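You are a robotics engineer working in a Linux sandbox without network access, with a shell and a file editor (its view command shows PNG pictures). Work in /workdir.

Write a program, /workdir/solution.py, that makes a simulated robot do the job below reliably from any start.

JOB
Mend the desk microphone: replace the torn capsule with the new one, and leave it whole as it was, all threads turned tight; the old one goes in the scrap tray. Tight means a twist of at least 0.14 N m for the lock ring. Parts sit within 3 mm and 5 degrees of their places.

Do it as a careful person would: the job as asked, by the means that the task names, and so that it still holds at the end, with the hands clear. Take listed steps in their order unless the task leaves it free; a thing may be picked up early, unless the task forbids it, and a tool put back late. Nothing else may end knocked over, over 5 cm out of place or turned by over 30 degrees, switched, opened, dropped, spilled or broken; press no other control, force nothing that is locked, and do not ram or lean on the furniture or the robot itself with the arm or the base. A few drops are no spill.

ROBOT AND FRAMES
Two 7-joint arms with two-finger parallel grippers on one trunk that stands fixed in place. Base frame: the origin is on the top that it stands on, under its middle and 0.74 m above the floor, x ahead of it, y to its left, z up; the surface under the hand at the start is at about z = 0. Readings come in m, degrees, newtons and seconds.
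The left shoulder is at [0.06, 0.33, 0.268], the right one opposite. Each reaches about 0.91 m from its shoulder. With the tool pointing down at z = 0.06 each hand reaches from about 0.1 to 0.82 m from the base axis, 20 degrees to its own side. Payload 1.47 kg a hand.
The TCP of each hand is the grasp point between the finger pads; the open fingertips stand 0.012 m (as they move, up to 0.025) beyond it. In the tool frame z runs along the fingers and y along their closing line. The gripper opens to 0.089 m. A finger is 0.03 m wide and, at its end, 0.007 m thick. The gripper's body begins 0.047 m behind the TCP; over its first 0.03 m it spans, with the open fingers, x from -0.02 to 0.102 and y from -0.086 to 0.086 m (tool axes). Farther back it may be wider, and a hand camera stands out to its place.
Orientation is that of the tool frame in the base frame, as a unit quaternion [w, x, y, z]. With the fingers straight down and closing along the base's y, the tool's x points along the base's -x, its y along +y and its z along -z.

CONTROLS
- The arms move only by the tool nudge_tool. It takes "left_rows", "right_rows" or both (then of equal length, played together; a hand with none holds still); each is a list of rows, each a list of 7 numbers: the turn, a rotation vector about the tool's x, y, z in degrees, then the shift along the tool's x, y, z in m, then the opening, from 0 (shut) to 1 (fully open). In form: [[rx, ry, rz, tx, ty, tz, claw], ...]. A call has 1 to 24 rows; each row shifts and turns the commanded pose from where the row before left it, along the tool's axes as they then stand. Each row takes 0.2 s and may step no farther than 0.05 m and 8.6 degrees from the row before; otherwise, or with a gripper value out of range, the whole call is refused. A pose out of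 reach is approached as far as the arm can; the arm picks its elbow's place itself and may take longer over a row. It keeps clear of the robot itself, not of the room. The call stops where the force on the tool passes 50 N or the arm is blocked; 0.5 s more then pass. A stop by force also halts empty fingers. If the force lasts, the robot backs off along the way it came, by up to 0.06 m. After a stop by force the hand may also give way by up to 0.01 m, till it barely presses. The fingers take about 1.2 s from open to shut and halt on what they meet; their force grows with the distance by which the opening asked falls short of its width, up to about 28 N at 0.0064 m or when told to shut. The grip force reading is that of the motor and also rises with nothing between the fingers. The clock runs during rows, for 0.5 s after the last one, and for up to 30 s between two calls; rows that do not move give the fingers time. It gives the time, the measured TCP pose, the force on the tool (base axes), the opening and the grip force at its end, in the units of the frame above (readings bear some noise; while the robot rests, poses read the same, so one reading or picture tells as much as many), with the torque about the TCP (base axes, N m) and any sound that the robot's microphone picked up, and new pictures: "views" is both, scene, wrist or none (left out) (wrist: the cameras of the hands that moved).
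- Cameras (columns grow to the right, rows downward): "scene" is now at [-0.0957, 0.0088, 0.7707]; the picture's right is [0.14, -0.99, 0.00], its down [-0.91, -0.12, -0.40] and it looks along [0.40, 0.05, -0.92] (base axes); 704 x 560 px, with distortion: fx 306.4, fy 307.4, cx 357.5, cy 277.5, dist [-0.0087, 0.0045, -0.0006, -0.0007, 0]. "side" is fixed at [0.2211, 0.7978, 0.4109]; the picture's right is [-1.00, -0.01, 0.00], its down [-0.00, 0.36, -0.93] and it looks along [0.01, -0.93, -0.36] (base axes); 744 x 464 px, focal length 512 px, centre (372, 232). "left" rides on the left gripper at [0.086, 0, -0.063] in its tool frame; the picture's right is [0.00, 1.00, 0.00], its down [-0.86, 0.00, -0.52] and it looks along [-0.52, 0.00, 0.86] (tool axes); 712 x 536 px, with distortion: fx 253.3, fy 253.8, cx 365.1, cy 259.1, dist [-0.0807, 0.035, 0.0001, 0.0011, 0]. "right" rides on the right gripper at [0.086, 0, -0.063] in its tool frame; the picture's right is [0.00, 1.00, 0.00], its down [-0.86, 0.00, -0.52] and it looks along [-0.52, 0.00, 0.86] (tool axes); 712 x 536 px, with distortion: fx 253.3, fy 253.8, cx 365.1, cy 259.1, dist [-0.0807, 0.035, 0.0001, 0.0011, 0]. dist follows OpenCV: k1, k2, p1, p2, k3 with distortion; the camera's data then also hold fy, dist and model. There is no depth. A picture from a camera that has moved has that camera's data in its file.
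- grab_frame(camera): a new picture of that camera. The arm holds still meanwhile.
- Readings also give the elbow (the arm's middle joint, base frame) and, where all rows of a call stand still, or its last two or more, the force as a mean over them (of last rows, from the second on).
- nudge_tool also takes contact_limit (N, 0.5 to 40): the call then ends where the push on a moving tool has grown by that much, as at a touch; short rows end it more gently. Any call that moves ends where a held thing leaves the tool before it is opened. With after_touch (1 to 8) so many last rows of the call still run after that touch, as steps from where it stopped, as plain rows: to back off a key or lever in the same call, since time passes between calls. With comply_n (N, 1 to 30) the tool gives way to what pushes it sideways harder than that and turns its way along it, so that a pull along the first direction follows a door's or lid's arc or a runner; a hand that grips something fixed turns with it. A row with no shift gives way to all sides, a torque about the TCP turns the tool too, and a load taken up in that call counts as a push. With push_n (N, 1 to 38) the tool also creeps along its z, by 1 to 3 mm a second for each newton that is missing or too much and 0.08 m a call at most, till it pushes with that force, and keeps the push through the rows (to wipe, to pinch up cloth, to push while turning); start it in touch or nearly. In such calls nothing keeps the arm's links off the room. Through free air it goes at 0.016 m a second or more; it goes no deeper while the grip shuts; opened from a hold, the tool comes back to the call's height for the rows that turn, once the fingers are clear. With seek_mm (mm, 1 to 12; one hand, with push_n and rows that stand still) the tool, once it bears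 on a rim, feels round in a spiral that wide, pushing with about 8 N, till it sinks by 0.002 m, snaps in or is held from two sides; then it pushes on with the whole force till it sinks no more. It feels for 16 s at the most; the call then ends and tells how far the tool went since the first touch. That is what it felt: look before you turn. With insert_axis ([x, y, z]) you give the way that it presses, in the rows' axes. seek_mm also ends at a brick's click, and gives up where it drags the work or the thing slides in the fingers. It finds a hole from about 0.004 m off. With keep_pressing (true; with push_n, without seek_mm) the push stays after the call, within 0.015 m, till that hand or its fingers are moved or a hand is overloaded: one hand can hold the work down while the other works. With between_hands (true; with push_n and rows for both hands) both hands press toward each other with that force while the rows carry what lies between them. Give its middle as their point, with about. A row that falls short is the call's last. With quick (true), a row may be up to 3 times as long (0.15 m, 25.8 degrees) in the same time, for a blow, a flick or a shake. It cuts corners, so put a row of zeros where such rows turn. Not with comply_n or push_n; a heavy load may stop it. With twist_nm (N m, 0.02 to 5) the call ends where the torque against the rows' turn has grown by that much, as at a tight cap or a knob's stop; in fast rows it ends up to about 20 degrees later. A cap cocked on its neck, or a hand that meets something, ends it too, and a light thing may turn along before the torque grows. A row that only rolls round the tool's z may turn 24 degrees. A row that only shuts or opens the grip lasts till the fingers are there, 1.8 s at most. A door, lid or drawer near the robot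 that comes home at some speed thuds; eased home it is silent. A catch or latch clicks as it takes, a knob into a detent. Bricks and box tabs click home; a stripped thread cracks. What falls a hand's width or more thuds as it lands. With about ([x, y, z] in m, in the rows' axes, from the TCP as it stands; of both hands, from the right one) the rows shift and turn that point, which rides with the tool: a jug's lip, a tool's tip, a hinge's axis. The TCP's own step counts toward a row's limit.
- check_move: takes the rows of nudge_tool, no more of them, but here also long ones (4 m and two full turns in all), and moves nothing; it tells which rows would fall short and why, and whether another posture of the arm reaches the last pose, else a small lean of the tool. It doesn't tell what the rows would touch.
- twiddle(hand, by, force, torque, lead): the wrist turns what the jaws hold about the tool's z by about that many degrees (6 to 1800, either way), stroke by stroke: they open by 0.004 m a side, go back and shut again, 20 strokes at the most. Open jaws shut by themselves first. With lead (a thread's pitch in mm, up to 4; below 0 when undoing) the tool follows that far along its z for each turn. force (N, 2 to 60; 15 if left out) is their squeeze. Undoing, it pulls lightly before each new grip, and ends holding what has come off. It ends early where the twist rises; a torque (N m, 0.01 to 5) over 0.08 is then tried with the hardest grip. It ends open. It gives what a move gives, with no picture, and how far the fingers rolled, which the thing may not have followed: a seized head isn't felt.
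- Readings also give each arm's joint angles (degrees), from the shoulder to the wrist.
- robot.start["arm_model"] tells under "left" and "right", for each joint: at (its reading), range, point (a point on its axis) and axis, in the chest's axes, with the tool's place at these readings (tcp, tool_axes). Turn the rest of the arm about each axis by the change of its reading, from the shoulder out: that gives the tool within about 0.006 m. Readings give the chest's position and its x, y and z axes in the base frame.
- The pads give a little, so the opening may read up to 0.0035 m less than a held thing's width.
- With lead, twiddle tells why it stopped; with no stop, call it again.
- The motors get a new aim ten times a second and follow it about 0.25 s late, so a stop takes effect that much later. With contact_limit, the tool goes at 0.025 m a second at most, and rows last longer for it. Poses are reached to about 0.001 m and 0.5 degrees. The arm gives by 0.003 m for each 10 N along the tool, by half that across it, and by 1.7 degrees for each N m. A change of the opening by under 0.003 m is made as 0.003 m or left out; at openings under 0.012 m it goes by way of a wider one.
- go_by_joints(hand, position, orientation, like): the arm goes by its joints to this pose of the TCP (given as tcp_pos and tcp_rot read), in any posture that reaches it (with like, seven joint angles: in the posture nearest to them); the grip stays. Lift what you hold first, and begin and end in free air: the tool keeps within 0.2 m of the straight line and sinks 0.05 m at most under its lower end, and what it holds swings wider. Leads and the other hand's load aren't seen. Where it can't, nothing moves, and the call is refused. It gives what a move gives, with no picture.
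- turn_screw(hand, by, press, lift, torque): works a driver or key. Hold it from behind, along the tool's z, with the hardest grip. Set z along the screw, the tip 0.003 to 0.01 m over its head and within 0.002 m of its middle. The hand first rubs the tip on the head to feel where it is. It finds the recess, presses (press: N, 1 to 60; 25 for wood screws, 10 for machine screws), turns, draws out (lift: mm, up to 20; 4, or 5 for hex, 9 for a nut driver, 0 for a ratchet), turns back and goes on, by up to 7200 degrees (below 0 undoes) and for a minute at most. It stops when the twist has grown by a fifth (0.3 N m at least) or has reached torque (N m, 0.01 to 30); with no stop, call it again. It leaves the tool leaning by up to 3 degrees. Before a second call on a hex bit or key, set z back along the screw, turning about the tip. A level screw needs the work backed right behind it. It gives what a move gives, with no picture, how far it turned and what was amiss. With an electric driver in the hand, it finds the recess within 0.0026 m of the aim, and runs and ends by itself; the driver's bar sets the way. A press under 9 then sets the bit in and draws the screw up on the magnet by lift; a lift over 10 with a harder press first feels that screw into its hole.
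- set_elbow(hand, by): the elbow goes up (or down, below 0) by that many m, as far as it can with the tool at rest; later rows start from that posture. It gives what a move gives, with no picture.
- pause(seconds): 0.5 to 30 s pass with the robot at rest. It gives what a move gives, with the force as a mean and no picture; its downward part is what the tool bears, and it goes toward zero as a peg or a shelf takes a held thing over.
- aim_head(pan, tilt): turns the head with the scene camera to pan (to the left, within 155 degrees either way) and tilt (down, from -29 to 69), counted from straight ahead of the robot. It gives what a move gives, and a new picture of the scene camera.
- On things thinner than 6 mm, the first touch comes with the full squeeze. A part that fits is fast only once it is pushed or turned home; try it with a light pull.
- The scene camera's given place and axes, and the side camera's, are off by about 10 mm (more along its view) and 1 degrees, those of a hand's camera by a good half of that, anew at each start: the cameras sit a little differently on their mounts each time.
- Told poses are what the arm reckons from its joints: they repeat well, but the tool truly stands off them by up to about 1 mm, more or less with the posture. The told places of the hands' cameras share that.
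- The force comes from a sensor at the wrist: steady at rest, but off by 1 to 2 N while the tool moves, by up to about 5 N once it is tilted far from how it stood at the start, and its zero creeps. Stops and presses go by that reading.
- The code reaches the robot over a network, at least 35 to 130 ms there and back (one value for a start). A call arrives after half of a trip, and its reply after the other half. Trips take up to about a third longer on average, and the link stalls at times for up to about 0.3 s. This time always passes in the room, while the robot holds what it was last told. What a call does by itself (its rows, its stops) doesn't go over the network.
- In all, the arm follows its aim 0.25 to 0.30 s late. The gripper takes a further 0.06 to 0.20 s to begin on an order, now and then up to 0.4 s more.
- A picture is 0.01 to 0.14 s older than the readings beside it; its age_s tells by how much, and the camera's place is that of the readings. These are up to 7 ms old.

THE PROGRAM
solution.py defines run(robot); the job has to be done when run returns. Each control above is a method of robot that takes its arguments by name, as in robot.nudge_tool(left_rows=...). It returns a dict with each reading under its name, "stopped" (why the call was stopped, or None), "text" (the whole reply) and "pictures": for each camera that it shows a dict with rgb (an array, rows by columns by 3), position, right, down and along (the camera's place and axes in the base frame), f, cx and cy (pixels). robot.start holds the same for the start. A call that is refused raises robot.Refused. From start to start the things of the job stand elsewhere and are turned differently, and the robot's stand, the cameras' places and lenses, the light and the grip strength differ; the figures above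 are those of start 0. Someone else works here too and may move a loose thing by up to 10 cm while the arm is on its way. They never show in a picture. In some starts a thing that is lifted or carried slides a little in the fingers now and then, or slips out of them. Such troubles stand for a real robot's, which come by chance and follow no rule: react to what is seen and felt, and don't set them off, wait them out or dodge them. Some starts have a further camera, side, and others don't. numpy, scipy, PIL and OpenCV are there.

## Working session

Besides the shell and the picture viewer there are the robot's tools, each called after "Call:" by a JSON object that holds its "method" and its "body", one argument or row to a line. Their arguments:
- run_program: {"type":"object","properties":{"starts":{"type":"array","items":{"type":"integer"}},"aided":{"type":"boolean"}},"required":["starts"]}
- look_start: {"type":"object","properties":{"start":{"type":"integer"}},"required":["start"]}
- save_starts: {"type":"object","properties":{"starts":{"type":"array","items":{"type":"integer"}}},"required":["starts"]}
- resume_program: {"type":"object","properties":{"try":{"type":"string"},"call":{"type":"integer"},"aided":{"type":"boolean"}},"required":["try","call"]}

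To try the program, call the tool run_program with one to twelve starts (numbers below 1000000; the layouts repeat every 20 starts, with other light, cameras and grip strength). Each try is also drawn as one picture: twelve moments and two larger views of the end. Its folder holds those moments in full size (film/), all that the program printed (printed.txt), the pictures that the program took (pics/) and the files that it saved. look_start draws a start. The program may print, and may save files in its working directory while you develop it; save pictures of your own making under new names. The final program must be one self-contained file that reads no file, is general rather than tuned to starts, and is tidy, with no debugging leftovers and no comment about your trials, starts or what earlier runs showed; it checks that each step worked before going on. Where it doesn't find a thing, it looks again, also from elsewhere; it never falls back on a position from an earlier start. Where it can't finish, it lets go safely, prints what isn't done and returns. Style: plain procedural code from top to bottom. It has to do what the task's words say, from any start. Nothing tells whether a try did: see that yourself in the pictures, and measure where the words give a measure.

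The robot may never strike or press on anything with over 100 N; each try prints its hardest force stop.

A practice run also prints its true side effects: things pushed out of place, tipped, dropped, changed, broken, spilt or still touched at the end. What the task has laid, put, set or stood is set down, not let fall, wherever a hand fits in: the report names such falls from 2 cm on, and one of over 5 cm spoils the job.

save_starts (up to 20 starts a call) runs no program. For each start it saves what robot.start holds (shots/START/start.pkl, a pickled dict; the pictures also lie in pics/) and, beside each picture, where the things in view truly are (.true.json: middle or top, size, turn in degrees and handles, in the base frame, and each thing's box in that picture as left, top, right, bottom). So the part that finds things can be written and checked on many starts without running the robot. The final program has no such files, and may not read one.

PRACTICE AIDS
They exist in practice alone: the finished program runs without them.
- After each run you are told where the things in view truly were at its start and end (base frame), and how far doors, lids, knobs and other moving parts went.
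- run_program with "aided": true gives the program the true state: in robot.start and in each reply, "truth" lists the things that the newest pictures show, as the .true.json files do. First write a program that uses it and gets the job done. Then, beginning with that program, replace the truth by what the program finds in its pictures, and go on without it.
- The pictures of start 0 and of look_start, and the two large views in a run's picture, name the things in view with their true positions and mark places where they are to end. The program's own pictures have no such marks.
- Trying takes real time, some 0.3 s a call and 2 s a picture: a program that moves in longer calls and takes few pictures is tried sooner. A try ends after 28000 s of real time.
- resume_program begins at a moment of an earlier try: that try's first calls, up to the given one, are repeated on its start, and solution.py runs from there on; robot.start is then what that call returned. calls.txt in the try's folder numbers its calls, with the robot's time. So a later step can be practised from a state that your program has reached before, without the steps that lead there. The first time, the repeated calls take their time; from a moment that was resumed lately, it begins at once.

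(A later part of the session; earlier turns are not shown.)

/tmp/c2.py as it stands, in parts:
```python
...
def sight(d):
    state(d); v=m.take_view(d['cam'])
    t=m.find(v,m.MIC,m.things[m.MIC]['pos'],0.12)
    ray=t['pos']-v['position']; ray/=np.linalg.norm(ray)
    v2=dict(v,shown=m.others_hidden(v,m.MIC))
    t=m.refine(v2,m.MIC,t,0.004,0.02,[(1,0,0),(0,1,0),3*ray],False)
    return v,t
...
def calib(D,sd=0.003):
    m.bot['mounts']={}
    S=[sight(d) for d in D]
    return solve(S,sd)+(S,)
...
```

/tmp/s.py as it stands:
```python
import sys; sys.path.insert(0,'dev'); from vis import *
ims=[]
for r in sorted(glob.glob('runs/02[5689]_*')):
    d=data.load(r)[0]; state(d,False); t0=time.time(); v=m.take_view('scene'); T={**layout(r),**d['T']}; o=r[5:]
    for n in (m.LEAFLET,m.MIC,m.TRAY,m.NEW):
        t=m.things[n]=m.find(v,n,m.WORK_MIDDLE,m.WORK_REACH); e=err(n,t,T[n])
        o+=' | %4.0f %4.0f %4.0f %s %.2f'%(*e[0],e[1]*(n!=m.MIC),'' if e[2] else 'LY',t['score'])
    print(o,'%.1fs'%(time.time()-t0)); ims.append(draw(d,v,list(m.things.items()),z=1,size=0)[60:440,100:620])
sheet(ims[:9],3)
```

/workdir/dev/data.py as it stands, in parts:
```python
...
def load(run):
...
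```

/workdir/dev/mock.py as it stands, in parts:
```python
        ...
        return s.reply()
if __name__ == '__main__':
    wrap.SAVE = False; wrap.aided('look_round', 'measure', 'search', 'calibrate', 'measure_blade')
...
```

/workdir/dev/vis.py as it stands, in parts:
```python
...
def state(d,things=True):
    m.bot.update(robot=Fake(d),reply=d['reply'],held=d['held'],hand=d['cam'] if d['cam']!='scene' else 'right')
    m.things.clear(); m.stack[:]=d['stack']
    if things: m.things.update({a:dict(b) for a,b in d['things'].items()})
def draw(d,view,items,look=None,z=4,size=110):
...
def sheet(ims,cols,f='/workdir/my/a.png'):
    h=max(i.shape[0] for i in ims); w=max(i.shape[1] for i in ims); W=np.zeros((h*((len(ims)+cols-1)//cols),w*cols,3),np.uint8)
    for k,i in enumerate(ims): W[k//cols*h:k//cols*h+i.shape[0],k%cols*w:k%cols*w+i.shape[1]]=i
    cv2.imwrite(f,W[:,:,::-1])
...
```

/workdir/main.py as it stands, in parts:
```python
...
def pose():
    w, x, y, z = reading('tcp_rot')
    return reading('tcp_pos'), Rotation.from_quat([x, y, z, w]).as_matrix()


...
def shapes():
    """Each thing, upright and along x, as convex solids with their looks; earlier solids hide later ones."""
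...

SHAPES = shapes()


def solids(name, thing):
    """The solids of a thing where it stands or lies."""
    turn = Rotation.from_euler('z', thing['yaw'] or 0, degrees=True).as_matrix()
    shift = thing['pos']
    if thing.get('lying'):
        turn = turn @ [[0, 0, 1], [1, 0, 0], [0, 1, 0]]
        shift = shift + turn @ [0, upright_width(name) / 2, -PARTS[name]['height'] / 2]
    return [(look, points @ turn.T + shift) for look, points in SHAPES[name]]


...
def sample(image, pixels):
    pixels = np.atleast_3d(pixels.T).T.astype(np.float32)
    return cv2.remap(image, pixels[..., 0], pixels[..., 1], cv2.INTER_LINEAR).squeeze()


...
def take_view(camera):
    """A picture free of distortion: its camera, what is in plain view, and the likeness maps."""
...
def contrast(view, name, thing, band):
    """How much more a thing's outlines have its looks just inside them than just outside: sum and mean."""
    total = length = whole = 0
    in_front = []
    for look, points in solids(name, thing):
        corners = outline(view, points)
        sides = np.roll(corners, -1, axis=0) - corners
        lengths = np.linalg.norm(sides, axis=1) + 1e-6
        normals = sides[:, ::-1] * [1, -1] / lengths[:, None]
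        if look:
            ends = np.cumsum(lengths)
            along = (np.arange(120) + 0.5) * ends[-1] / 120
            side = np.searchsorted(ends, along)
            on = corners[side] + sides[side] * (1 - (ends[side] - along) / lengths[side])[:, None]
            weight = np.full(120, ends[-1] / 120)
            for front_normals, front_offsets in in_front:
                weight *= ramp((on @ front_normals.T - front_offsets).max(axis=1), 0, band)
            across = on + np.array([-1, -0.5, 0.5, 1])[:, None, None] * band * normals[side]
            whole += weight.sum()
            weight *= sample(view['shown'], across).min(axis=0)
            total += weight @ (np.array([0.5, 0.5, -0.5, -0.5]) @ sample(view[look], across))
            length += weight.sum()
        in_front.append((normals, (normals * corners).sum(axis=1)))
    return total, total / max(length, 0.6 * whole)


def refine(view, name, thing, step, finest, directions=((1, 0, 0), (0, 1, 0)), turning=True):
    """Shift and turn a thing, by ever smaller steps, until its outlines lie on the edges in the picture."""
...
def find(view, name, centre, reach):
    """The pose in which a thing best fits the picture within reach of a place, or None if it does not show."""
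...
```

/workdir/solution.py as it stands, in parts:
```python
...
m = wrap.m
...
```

```bash
cd /workdir && python3 - <<'E'
s=open('main.py').read()
s=s.replace("""            across = on + np.array([-1, -0.5, 0.5, 1])[:, None, None] * band * normals[side]
""","""            across = on + ACROSS[:, None, None] * band * normals[side]
""")
s=s.replace("""np.array([0.5, 0.5, -0.5, -0.5]) @ sample(view[look], across)""","""EDGE @ sample(view[look], across)""")
s=s.replace("""SHAPES = shapes()
""","""SHAPES = shapes()
ACROSS = np.linspace(-1.1, 1.1, 12)     # where an outline is sampled, from inside to outside, and with what weights
EDGE = -np.sin(ACROSS * np.pi / 1.2) / np.abs(np.sin(ACROSS * np.pi / 1.2)).sum() * 2
""")
open('main.py','w').write(s)
E
python3 /tmp/c2.py; python3 /tmp/s.py
```

```text
026_start10 rot [0.4 0.4 0.2] sh [-0.2  0.2  5.8] mic err [0.6 0.5] res lat 0.23 0.12 z [3.7 4.7 5.  5.1 5.3 5. ]
026_start7 rot [ 0.1 -0.3 -0.3] sh [-1.3 -3.5 -4. ] mic err [-0.8  1.4] res lat 1.33 0.61 z [-3.6 -3.9  5.4 -4.3 -4.4 -4.2]
026_start8 rot [0.1 0.6 0.5] sh [ 3.4 -5.5  9.7] mic err [ 1.3 -0.5] res lat 2.09 0.84 z [ 8.8  9.2  9.7 25.9  8.4  8.8]
028_start20 rot [-0.3  0.2  0.1] sh [2.  4.1 1.7] mic err [-1.1 -1.2] res lat 1.00 0.70 z [-3.8 -4.3  5.9 10.2 -4.3 -4.5]
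028_start21 rot [ 0.1 -0.4 -0.1] sh [ 3.1 -3.7  1.8] mic err [-1.7 -0.4] res lat 0.42 0.22 z [3.6 3.6 3.8 4.2 2.2 3.6]
028_start22 rot [-0.3  0.4  0.1] sh [-3.8 -2.   4.1] mic err [-0.7  0.6] res lat 0.23 0.12 z [5.8 5.4 5.9 6.2 4.9 4.7]
028_start23 rot [-0.2 -0.2  0. ] sh [ 1.7 -4.   1.7] mic err [0.6 0.6] res lat 2.70 1.19 z [-0.4  9.8 10.5  0.2 -0.4  0. ]
028_start24 rot [-0.3 -0.3 -0.2] sh [-0.1  2.   1.9] mic err [-0.7  0.5] res lat 0.29 0.15 z [0.7 1.  1.6 1.5 1.5 1.4]
028_start25 rot [ 0.4  0.  -0. ] sh [-0.1 -2.5  3.7] mic err [-0.1 -1.5] res lat 0.25 0.18 z [4.7 3.9 4.5 5.1 3.7 3.6]
028_start26 rot [ 0.1 -0.7 -0.2] sh [ 5.4 -3.   3.2] mic err [-0.9 -1.5] res lat 0.45 0.27 z [4.4 4.2 4.6 4.6 4.7 4.8]
028_start27 rot [0.6 0.2 0.2] sh [ 1.2 -3.   4.8] mic err [ 0.4 -0.3] res lat 0.35 0.16 z [5.2 5.6 5.2 5.9 4.  5.4]
028_start28 rot [ 0.7 -0.2 -0.1] sh [-0.3  1.8  1.3] mic err [-1.6 -1.1] res lat 0.35 0.18 z [-0.7 -0.2 -1.3 -0.7 -1.  -1.1]
028_start29 rot [-0.1 -0.3 -0.2] sh [ 0.9 -0.8  1.2] mic err [ 0.6 -0.4] res lat 0.29 0.16 z [2.2 1.8 1.4 2.2 1.1 1.3]
029_start30 rot [0.3 0.3 0. ] sh [-3.2 -0.8  8.8] mic err [-1.4 -1.2] res lat 0.30 0.14 z [7.5 8.1 8.3 8.4 8.4 8.9]
029_start31 rot [ 0.1 -0.  -0.3] sh [-10.7  -4.1  15.6] mic err [1.  0.6] res lat 1.66 0.67 z [14.9 15.2 24.4 15.6 14.4 14.7]
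029_start32 rot [ 0.5 -0.3 -0.6] sh [ 0.9 -4.9 -0.1] mic err [ 0.2 -0.7] res lat 0.30 0.17 z [1.8 2.1 1.9 1.7 1.8 2.5]
029_start33 rot [ 0.  -0.5 -0.4] sh [ -2.2  -2.8 -10.4] mic err [ 0.2 -0.5] res lat 1.46 0.60 z [-10.7 -10.7  -0.1 -10.4 -10.5 -10.4]
029_start34 rot [ 0.4 -0.7 -0.5] sh [-2.2 -7.   1.7] mic err [2.1 0.1] res lat 1.18 0.51 z [ 2.9  2.9 11.4  3.5  2.5  2.9]
029_start35 rot [-0.2 -0.3 -0.2] sh [-0.2 -1.9  5.2] mic err [-1.2  0.2] res lat 0.22 0.12 z [6.5 6.1 6.4 6.7 5.8 5.9]
029_start36 rot [ 0.1 -0.8 -0.5] sh [ 0.8 -4.7  0.8] mic err [2.1 0.2] res lat 1.36 0.59 z [ 1.1  1.1 11.4  1.6  1.   0.7]
029_start37 rot [-0.5 -0.2 -0.1] sh [ 0.2 -1.5 -2.5] mic err [-1.3  0.1] res lat 0.61 0.26 z [ 4.5 -1.4 -1.4 -2.2 -2.2 -2. ]
029_start38 rot [ 0.4 -0.4 -0.3] sh [-5.6 -0.2  2.5] mic err [ 0.3 -1. ] res lat 1.60 0.64 z [ 0.   0.  10.2  0.  -0.4 -0.4]
029_start39 rot [-0.5  0.7  0.5] sh [  6.3   2.2 -19.2] mic err [-0.3 -0.2] res lat 2.01 1.10 z [-23.6 -13.4 -22.   -6.6 -25.4 -24.2]
025_start0 |   -5   -4   -0  0.56 |   -3   -4    0  0.38 |   -2   -4   -1  0.53 |   -6   -5   -3  0.51 0.5s
026_start10 |    2   22   -1  0.61 |   -3   21   -0  0.33 |    4   27    0  0.53 |   -0   21   -5  0.54 0.5s
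026_start7 |  -10    6   -1  0.55 |   -3    6    0  0.37 |   -8   -3    0  0.39 |   -0    9    1  0.68 0.5s
026_start8 |   39   30   -0  0.49 |   23   20   -0  0.30 |   27   31    1  0.73 |   26   17   -2  0.55 0.5s
028_start20 |    2   -4   -1  0.59 |    4   -2    0  0.33 |    5   -4   -0  0.44 |   -3   -2   -1  0.49 0.5s
028_start21 |   13    4   -2  0.58 |    8   -1   -0  0.33 |   11    4    0  0.51 |    8    4   86  0.40 0.5s
028_start22 |    8    4    1  0.65 |    6    4   -0  0.36 |    4    3    1  0.46 |    4    6   85 LY 0.47 0.5s
028_start23 |    7   -7   -1  0.62 |    1   -6   -0  0.36 |   10   -3   -1  0.57 |   -1   -8    1  0.64 0.5s
028_start24 |  -13    3    1  0.55 |  -10    1   -0  0.34 |  -16   -2    0  0.44 |  -11    1   -0  0.57 0.5s
028_start25 |   -6    1   -0  0.65 |   -7    3   -0  0.35 |   -5    5   -0  0.48 |  -18    9 -177  0.50 0.5s
028_start26 |    1    2   -0  0.44 |  -10    9    0  0.28 |   -7   16    0  0.60 |   -7   15   96  0.42 0.5s
028_start27 |  -14  -18   -3  0.42 |    0  -16    0  0.33 |   -5  -29    0  0.35 |   -4   -1 -130  0.41 0.6s
028_start28 |   37   -3    0  0.61 |   34   -0   -0  0.31 |   32    3    1  0.48 |   33   -1    1  0.50 0.5s
028_start29 |   -1   -2    0  0.55 |  -10   -5   -0  0.32 |  -10   -2    2  0.51 |   -1    0 -176  0.43 0.6s
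029_start30 |   38    7   -1  0.41 |   25    0   -0  0.32 |   32    8    0  0.57 |   31   -0   -0  0.54 0.5s
029_start31 |  -27    7   -1  0.61 |  -26    6   -0  0.37 |  -26    7    0  0.70 |  -27    6   -2  0.57 0.4s
029_start32 |  -27   22   -1  0.60 |  -18   14    0  0.32 |  -22   15    1  0.46 |  -20   19    4  0.57 0.5s
029_start33 |    5    8   -0  0.64 |    6   10   -0  0.33 |    6    9    1  0.45 |   -3   10  -96  0.43 0.4s
029_start34 |   -7   10   -1  0.79 |   -3   13    0  0.36 |   -4   16   -1  0.53 |   -9   13  -24  0.51 0.4s
029_start35 |  -12  -23    2  0.48 |   -4  -10   -0  0.37 |   -5   -9    1  0.39 |   -7   -7   -2  0.65 0.4s
029_start36 |   -5   -1   -1  0.61 |   -7   -1    0  0.34 |   -5   -0    1  0.47 |   -7   -3   -1  0.54 0.4s
029_start37 |    6   18    0  0.51 |    8   17    0  0.33 |    4   12    0  0.38 |    9   15   -1  0.46 0.5s
029_start38 |    1   -9   -1  0.61 |    4   -9   -0  0.33 |    3  -14   -0  0.38 |    2   -7    3  0.59 0.5s
029_start39 |    6  -14    1  0.42 |    1   -9    0  0.36 |   -3   -7    1  0.53 |  -11   -7  147  0.44 0.5s
```

```bash
cd /workdir && python3 - <<'E'
s=open('main.py').read()
s=s.replace("""            across = on + ACROSS[:, None, None] * band * normals[side]
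""","""            across = on + np.array([-1, -0.5, 0.5, 1])[:, None, None] * band * normals[side]
""")
s=s.replace("""EDGE @ sample(view[look], across)""","""np.array([0.5, 0.5, -0.5, -0.5]) @ sample(view[look], across)""")
i=s.index('ACROSS = '); j=s.index('\n\ndef solids')
s=s[:i]+s[j:]
open('main.py','w').write(s)
s=open('/tmp/c2.py').read()
s=s.replace("""    t=m.refine(v2,m.MIC,t,0.004,0.02,[(1,0,0),(0,1,0),3*ray],False)""","""    fits=[m.refine(v2,m.MIC,dict(t,pos=t['pos']+k*ray),0.002,0.2,turning=False) for k in np.arange(-0.036,0.037,0.004)]
    t=max(fits,key=lambda t:m.contrast(v2,m.MIC,t,1.5)[1])
    t=m.refine(v2,m.MIC,t,0.0005,0.02,[(1,0,0),(0,1,0),3*ray],False)""")
open('/tmp/c2.py','w').write(s)
E
grep -n -A4 'SHAPES = ' main.py; time python3 /tmp/c2.py
```

```text
408:SHAPES = shapes()
409-
410-
411-def solids(name, thing):
412-    """The solids of a thing where it stands or lies."""
026_start10 rot [0.4 0.4 0.2] sh [-0.4 -0.2  5.9] mic err [0.6 0.5] res lat 0.26 0.13 z [3.5 4.8 5.4 5.7 5.5 5.3]
026_start7 rot [-0.1  0.   0.1] sh [ 1.4 -1.7 -5.2] mic err [-1.   1.8] res lat 0.26 0.14 z [-4.  -3.6 -4.2 -3.9 -4.6 -4. ]
026_start8 rot [0.3 0.1 0.1] sh [ 0.3 -5.7  7. ] mic err [ 0.7 -0.2] res lat 0.18 0.11 z [8.9 9.3 9.6 9.3 8.3 8.9]
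028_start20 rot [-0.1  0.1  0.2] sh [ 2.6  4.  -2.2] mic err [-1.8 -0.6] res lat 0.20 0.12 z [-3.9 -4.  -3.8 -3.9 -4.6 -4.3]
028_start21 rot [ 0.1 -0.4 -0.1] sh [ 3.4 -3.7  2.1] mic err [-1.6 -0.4] res lat 0.42 0.24 z [4.3 3.8 3.8 4.3 2.6 3.8]
028_start22 rot [-0.3  0.4  0.1] sh [-4.  -1.7  4.2] mic err [-0.7  0.6] res lat 0.21 0.13 z [5.6 5.6 5.9 6.  5.3 4.5]
028_start23 rot [-0.3 -0.1 -0. ] sh [ 1.8 -2.4 -1.8] mic err [-0.1  0.6] res lat 0.40 0.20 z [ 0.  -0.1  0.2  0.2 -0.2  0. ]
028_start24 rot [-0.4 -0.3 -0.2] sh [-0.1  2.4  1.9] mic err [-0.7  0.6] res lat 0.26 0.15 z [0.7 0.9 1.4 1.5 1.5 1.4]
028_start25 rot [0.3 0.  0. ] sh [ 0.1 -2.4  3.9] mic err [-0.1 -1.5] res lat 0.26 0.18 z [4.6 4.  4.7 5.5 3.9 3.7]
028_start26 rot [ 0.1 -0.7 -0.2] sh [ 5.6 -2.9  3.3] mic err [-0.9 -1.5] res lat 0.48 0.30 z [4.7 4.4 4.5 4.8 4.4 4.9]
028_start27 rot [0.6 0.2 0.1] sh [ 0.9 -2.9  5. ] mic err [ 0.5 -0.3] res lat 0.28 0.15 z [5.7 5.6 5.3 5.8 4.3 5.3]
028_start28 rot [ 0.7 -0.2 -0.1] sh [-0.3  2.   1.5] mic err [-1.6 -1.1] res lat 0.33 0.19 z [-0.5 -0.4 -1.4  0.  -1.  -1.1]
028_start29 rot [ 0.  -0.3 -0.2] sh [ 1.1 -1.2  1.2] mic err [ 0.6 -0.4] res lat 0.19 0.12 z [2.  2.1 1.6 2.3 1.1 1.5]
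029_start30 rot [0.3 0.2 0. ] sh [-3.3 -0.7  9.1] mic err [-1.4 -1.2] res lat 0.32 0.16 z [8.  8.  8.4 8.9 9.1 9.1]
029_start31 rot [ 0.   0.4 -0.1] sh [-8.  -3.2 14.3] mic err [0.7 1. ] res lat 0.23 0.13 z [15.6 15.2 15.3 16.  14.5 14.9]
029_start32 rot [ 0.6 -0.4 -0.6] sh [ 0.4 -5.4 -0.1] mic err [ 0.2 -0.8] res lat 0.50 0.22 z [2.4 2.4 3.6 2.1 2.6 2.6]
029_start33 rot [-0.1 -0.2 -0.1] sh [  1.   -1.6 -11.8] mic err [-0.1 -0.2] res lat 0.14 0.08 z [-10.6 -10.7 -10.1  -9.8 -10.5 -10.5]
029_start34 rot [ 0.4 -0.4 -0.2] sh [ 0.4 -6.3  0.6] mic err [1.8 0.2] res lat 0.30 0.16 z [3.2 2.9 3.1 3.7 2.5 3. ]
029_start35 rot [-0.2 -0.3 -0.2] sh [-0.3 -2.1  5.3] mic err [-1.2  0.2] res lat 0.23 0.12 z [6.9 6.2 6.6 7.1 5.7 5.8]
029_start36 rot [ 0.  -0.4 -0.1] sh [ 4.  -3.8 -0.9] mic err [1.7 0.7] res lat 0.20 0.12 z [1.5 1.1 1.1 1.8 0.  0.7]
029_start37 rot [-0.3 -0.1 -0. ] sh [ 0.7 -2.1 -3.5] mic err [-1.3 -0.1] res lat 0.15 0.07 z [-1.2 -1.4 -1.4 -2.1 -2.2 -2.4]
029_start38 rot [ 0.3  0.1 -0. ] sh [-2.4  0.7  1.1] mic err [ 0.  -0.7] res lat 0.20 0.09 z [ 0.3  0.   0.3  0.4 -0.4  0. ]
029_start39 rot [-0.4 -0.1 -0.1] sh [  0.5   3.6 -24. ] mic err [-0.8  0.2] res lat 0.23 0.12 z [-23.1 -23.5 -24.3 -24.2 -25.3 -24.4]
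real	0m36.573s
user	0m36.140s
sys	0m0.682s
```

```bash
cd /workdir && cat > /tmp/p.py <<'E'
import sys; sys.path.insert(0,'dev'); sys.path.insert(0,'/tmp'); from vis import *; from c2 import calib
import os
def mounts(r,D):
    f=f'/tmp/mount_{r[5:]}.pkl'
    if not os.path.exists(f):
        out={}
        for h in m.SIDE:
            C=[d for d in D if d['cam']==h and d['where'][-1:]==['use']][:6] or ([d for d in D[1:6] if d['cam']==h] if '025' in r else [])
            if C: out[h]=calib(C)[0]
        pickle.dump(out,open(f,'wb'))
    X=pickle.load(open(f,'rb')); m.bot['mounts']={h:x[:6] for h,x in X.items()}
    return {h:1000*(x[6:]-D[1]['T'][m.MIC]['centre'][:2]) for h,x in X.items()}
if __name__=='__main__':
  ims=[]; names=sys.argv[1].split(',')
  for r in sorted(glob.glob('runs/02[5689]_*')):
    D=data.load(r); off=mounts(r,D)
    for k,d in enumerate(D):
        if d['tag'] not in names or d['cam'] not in off or d['where'][-1:]==['use'] or not d['where']: continue
        n=d['tag']; state(d); t0=time.time(); v=m.take_view(d['cam'])
        t=m.find(v,n,m.things[n]['pos'],0.12); e=err(n,t,d['T'][n])
        print(r[5:],k,n[:8],'z %.2f'%m.pose()[0][2],'lying' if t['lying'] else 'up   ','%5.1f %5.1f'%tuple(e[0]-off[d['cam']]),'yaw %5.1f'%e[1],'' if e[2] else 'LY','%.2f'%t['score'],'%.1fs'%(time.time()-t0))
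        ims.append(cv2.resize(draw(d,v,[(n,t)],z=3,size=int(sys.argv[2]),look=sys.argv[3] if len(sys.argv)>3 else None),(240,240),interpolation=cv2.INTER_AREA))
  sheet(ims[:48],8)
E
python3 /tmp/p.py 'new capsule' 100
```

```text
025_start0 15 new caps z 0.10 up      1.8   1.4 yaw  -0.6  0.52 0.2s
026_start10 7 new caps z 0.09 lying  -1.8   0.4 yaw  29.8  0.40 0.2s
026_start10 8 new caps z 0.09 lying   0.5   1.9 yaw   1.3  0.36 0.2s
026_start10 9 new caps z 0.22 up      1.2  -1.2 yaw  -9.1  0.38 0.2s
026_start10 17 new caps z 0.10 up     -1.4  -0.1 yaw   1.4  0.54 0.2s
026_start7 13 new caps z 0.21 lying   0.3  -0.4 yaw  -4.2  0.43 0.2s
026_start7 14 new caps z 0.22 up      0.9  -1.8 yaw  -4.7  0.36 0.2s
026_start7 22 new caps z 0.10 up      1.4  -0.2 yaw  -1.7  0.50 0.2s
026_start8 7 new caps z 0.09 lying  -5.3  -4.0 yaw   2.8  0.29 0.2s
026_start8 8 new caps z 0.09 lying  -1.8   1.3 yaw   1.5  0.37 0.2s
026_start8 9 new caps z 0.22 up      0.6   0.3 yaw   2.9  0.38 0.2s
026_start8 24 new caps z 0.10 up      1.2  -1.5 yaw   1.1  0.50 0.2s
028_start20 7 new caps z 0.21 lying   2.8  -0.9 yaw -19.0  0.40 0.2s
028_start21 7 new caps z 0.21 lying   3.0   7.8 yaw 119.2  0.31 0.2s
028_start22 7 new caps z 0.22 lying  -0.2   0.6 yaw   4.3  0.51 0.2s
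028_start23 7 new caps z 0.21 lying  -1.0  -2.9 yaw   3.0  0.40 0.2s
028_start24 7 new caps z 0.21 lying   1.0  -3.1 yaw -29.5  0.41 0.2s
028_start24 9 new caps z 0.09 lying  -2.9  -4.4 yaw   3.1  0.32 0.2s
028_start25 7 new caps z 0.21 lying   0.7   0.3 yaw  -3.0  0.52 0.2s
028_start26 7 new caps z 0.22 lying  -1.4   0.4 yaw  -4.9  0.51 0.2s
028_start27 7 new caps z 0.21 lying  -0.3   9.7 yaw 176.9  0.35 0.2s
028_start28 7 new caps z 0.21 lying   0.1   0.3 yaw  -0.1  0.46 0.2s
028_start28 8 new caps z 0.21 lying  -0.8  -0.4 yaw   1.2  0.47 0.2s
028_start28 10 new caps z 0.09 lying  -0.6   3.5 yaw  43.9  0.30 0.3s
028_start29 7 new caps z 0.22 lying   1.1  -0.5 yaw  -5.5  0.51 0.2s
029_start30 7 new caps z 0.21 lying  -1.8  -8.7 yaw -128.3  0.35 0.2s
029_start30 9 new caps z 0.09 lying   1.5   2.3 yaw   0.5  0.35 0.3s
029_start31 7 new caps z 0.21 lying   0.0   1.2 yaw   6.0  0.51 0.2s
029_start31 9 new caps z 0.09 lying  -1.3   1.8 yaw   1.0  0.42 0.2s
029_start32 7 new caps z 0.21 lying  -1.1   1.0 yaw  -4.1  0.51 0.2s
029_start32 9 new caps z 0.09 lying  -4.5   4.2 yaw  -3.8  0.28 0.2s
029_start33 7 new caps z 0.21 lying  -1.5   1.4 yaw  -4.6  0.42 0.2s
029_start34 7 new caps z 0.21 lying  -0.1   0.1 yaw   2.4  0.41 0.2s
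029_start34 9 new caps z 0.09 lying  -0.7   0.3 yaw   3.8  0.46 0.2s
029_start35 7 new caps z 0.21 lying  -0.6   1.0 yaw  -7.0  0.55 0.2s
029_start36 7 new caps z 0.21 lying   1.4  -0.8 yaw   8.9  0.44 0.2s
029_start37 7 new caps z 0.21 lying   7.4   8.3 yaw -133.9  0.39 0.2s
029_start37 9 new caps z 0.09 lying  -1.3  -0.9 yaw  -1.6  0.40 0.3s
029_start38 7 new caps z 0.21 lying  -1.1  10.7 yaw 144.4  0.37 0.2s
029_start38 9 new caps z 0.09 lying  -2.3   5.8 yaw  -1.8  0.33 0.2s
029_start39 7 new caps z 0.21 lying   0.1   1.4 yaw  -8.6  0.44 0.3s
```

View /workdir/my/a.png

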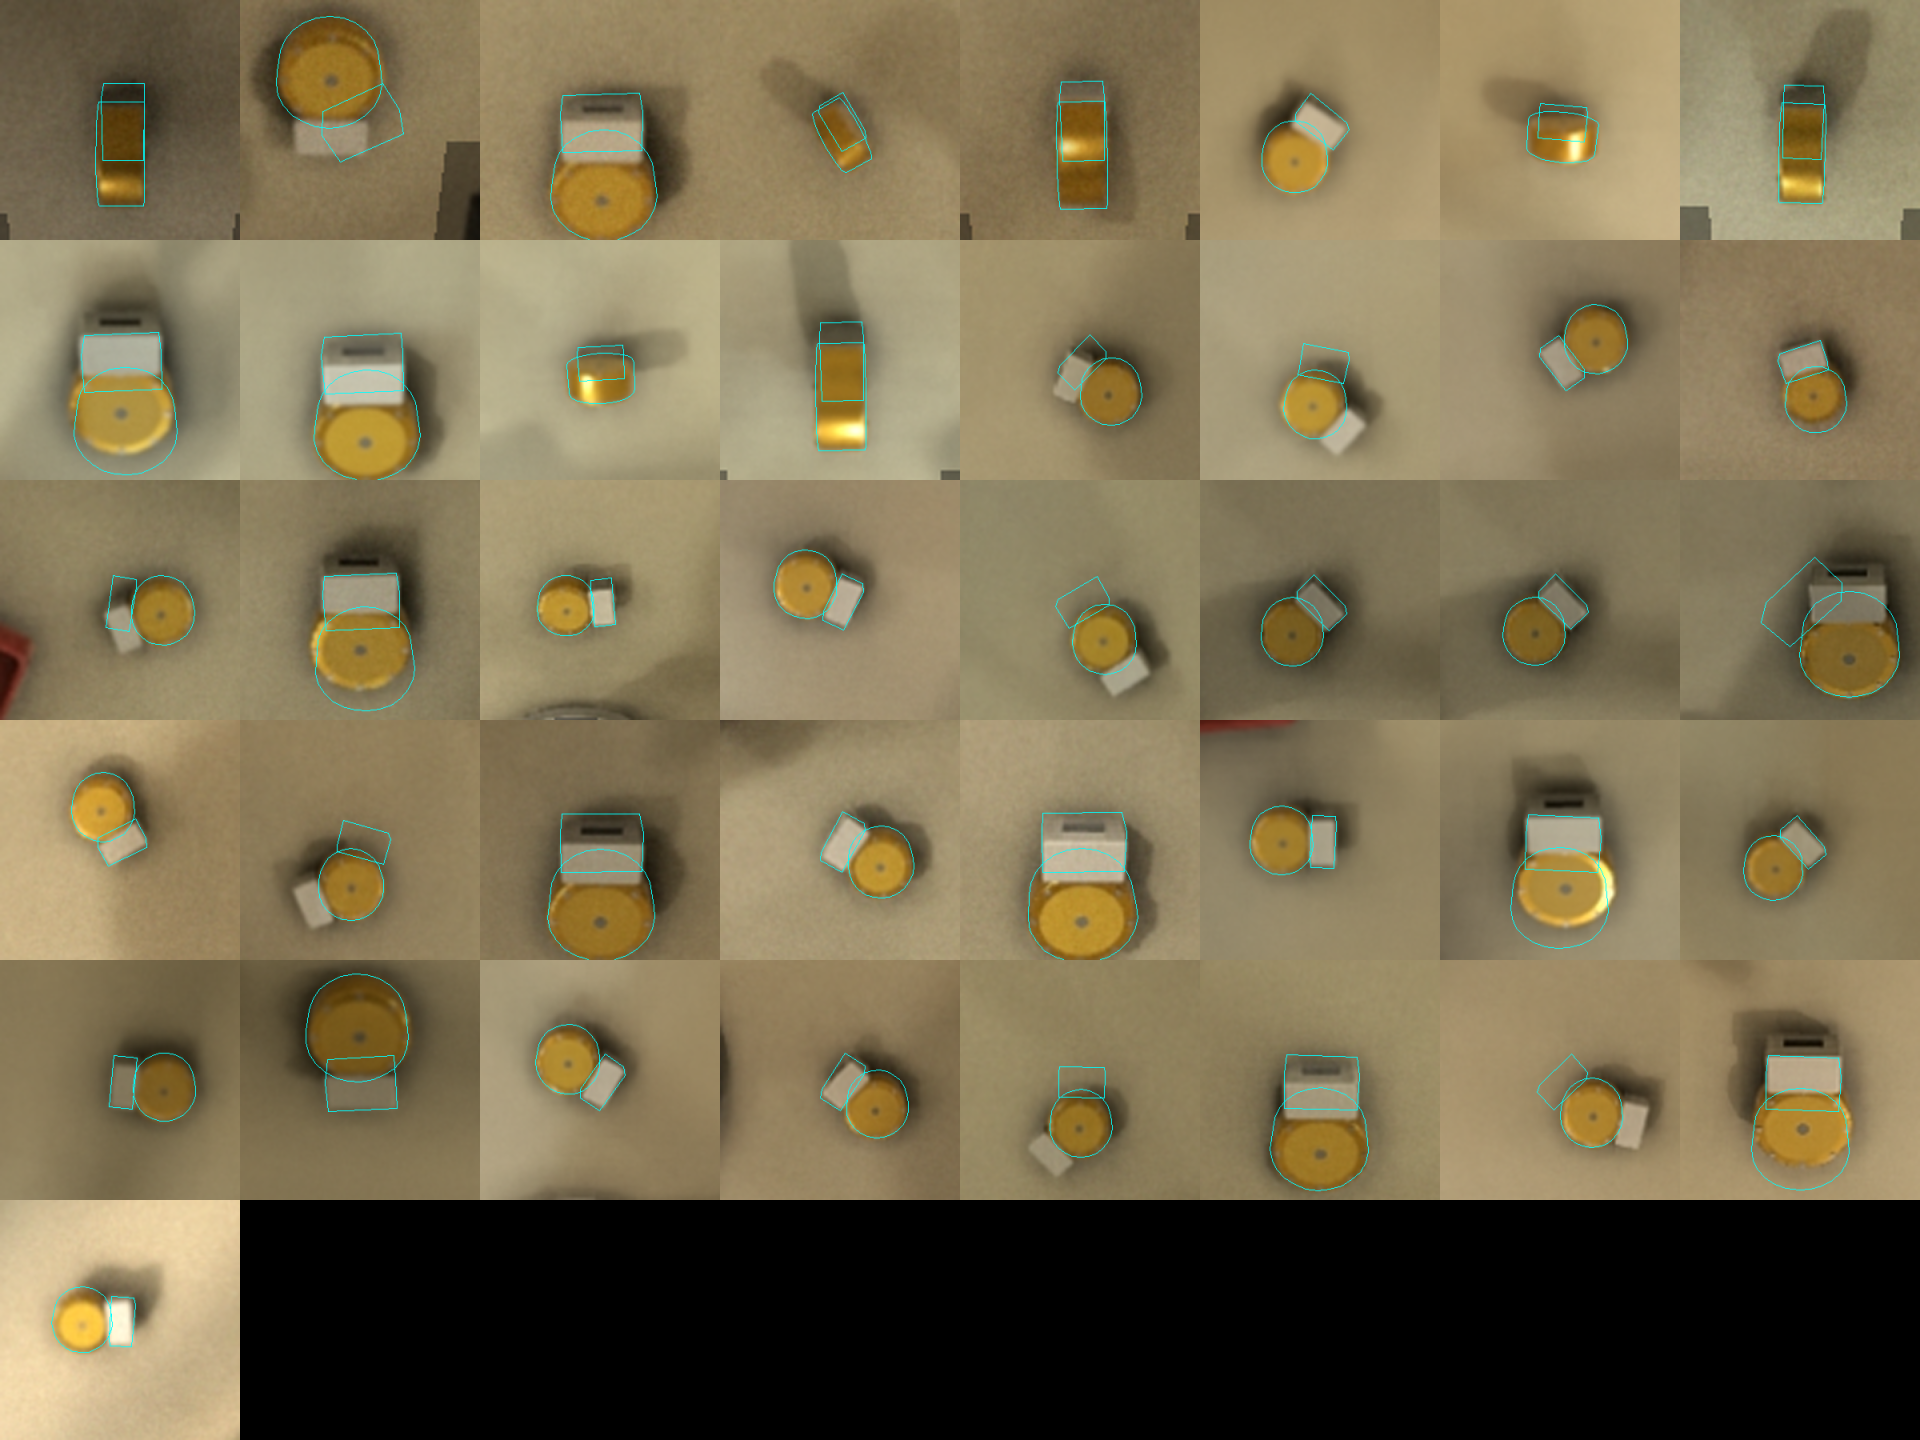

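```bash
cd /workdir && python3 /tmp/p.py 'new capsule' 100 pale >/dev/null; cp my/a.png my/b.png; python3 /tmp/p.py 'new capsule' 100 gold > /dev/null; python3 -c "
import cv2,numpy as np
a=cv2.imread('my/a.png')[:1200];b=cv2.imread('my/b.png')[:1200]
c=np.dstack([b[...,2],b[...,2]//2+a[...,2]//2,a[...,2]]); k=(a[...,2]<5)&(a[...,0]>100); c[k]=(0,255,0)
cv2.imwrite('my/a.png',cv2.resize(c,None,fx=.8,fy=.8,interpolation=cv2.INTER_AREA))"
```

```text
(no output)
```

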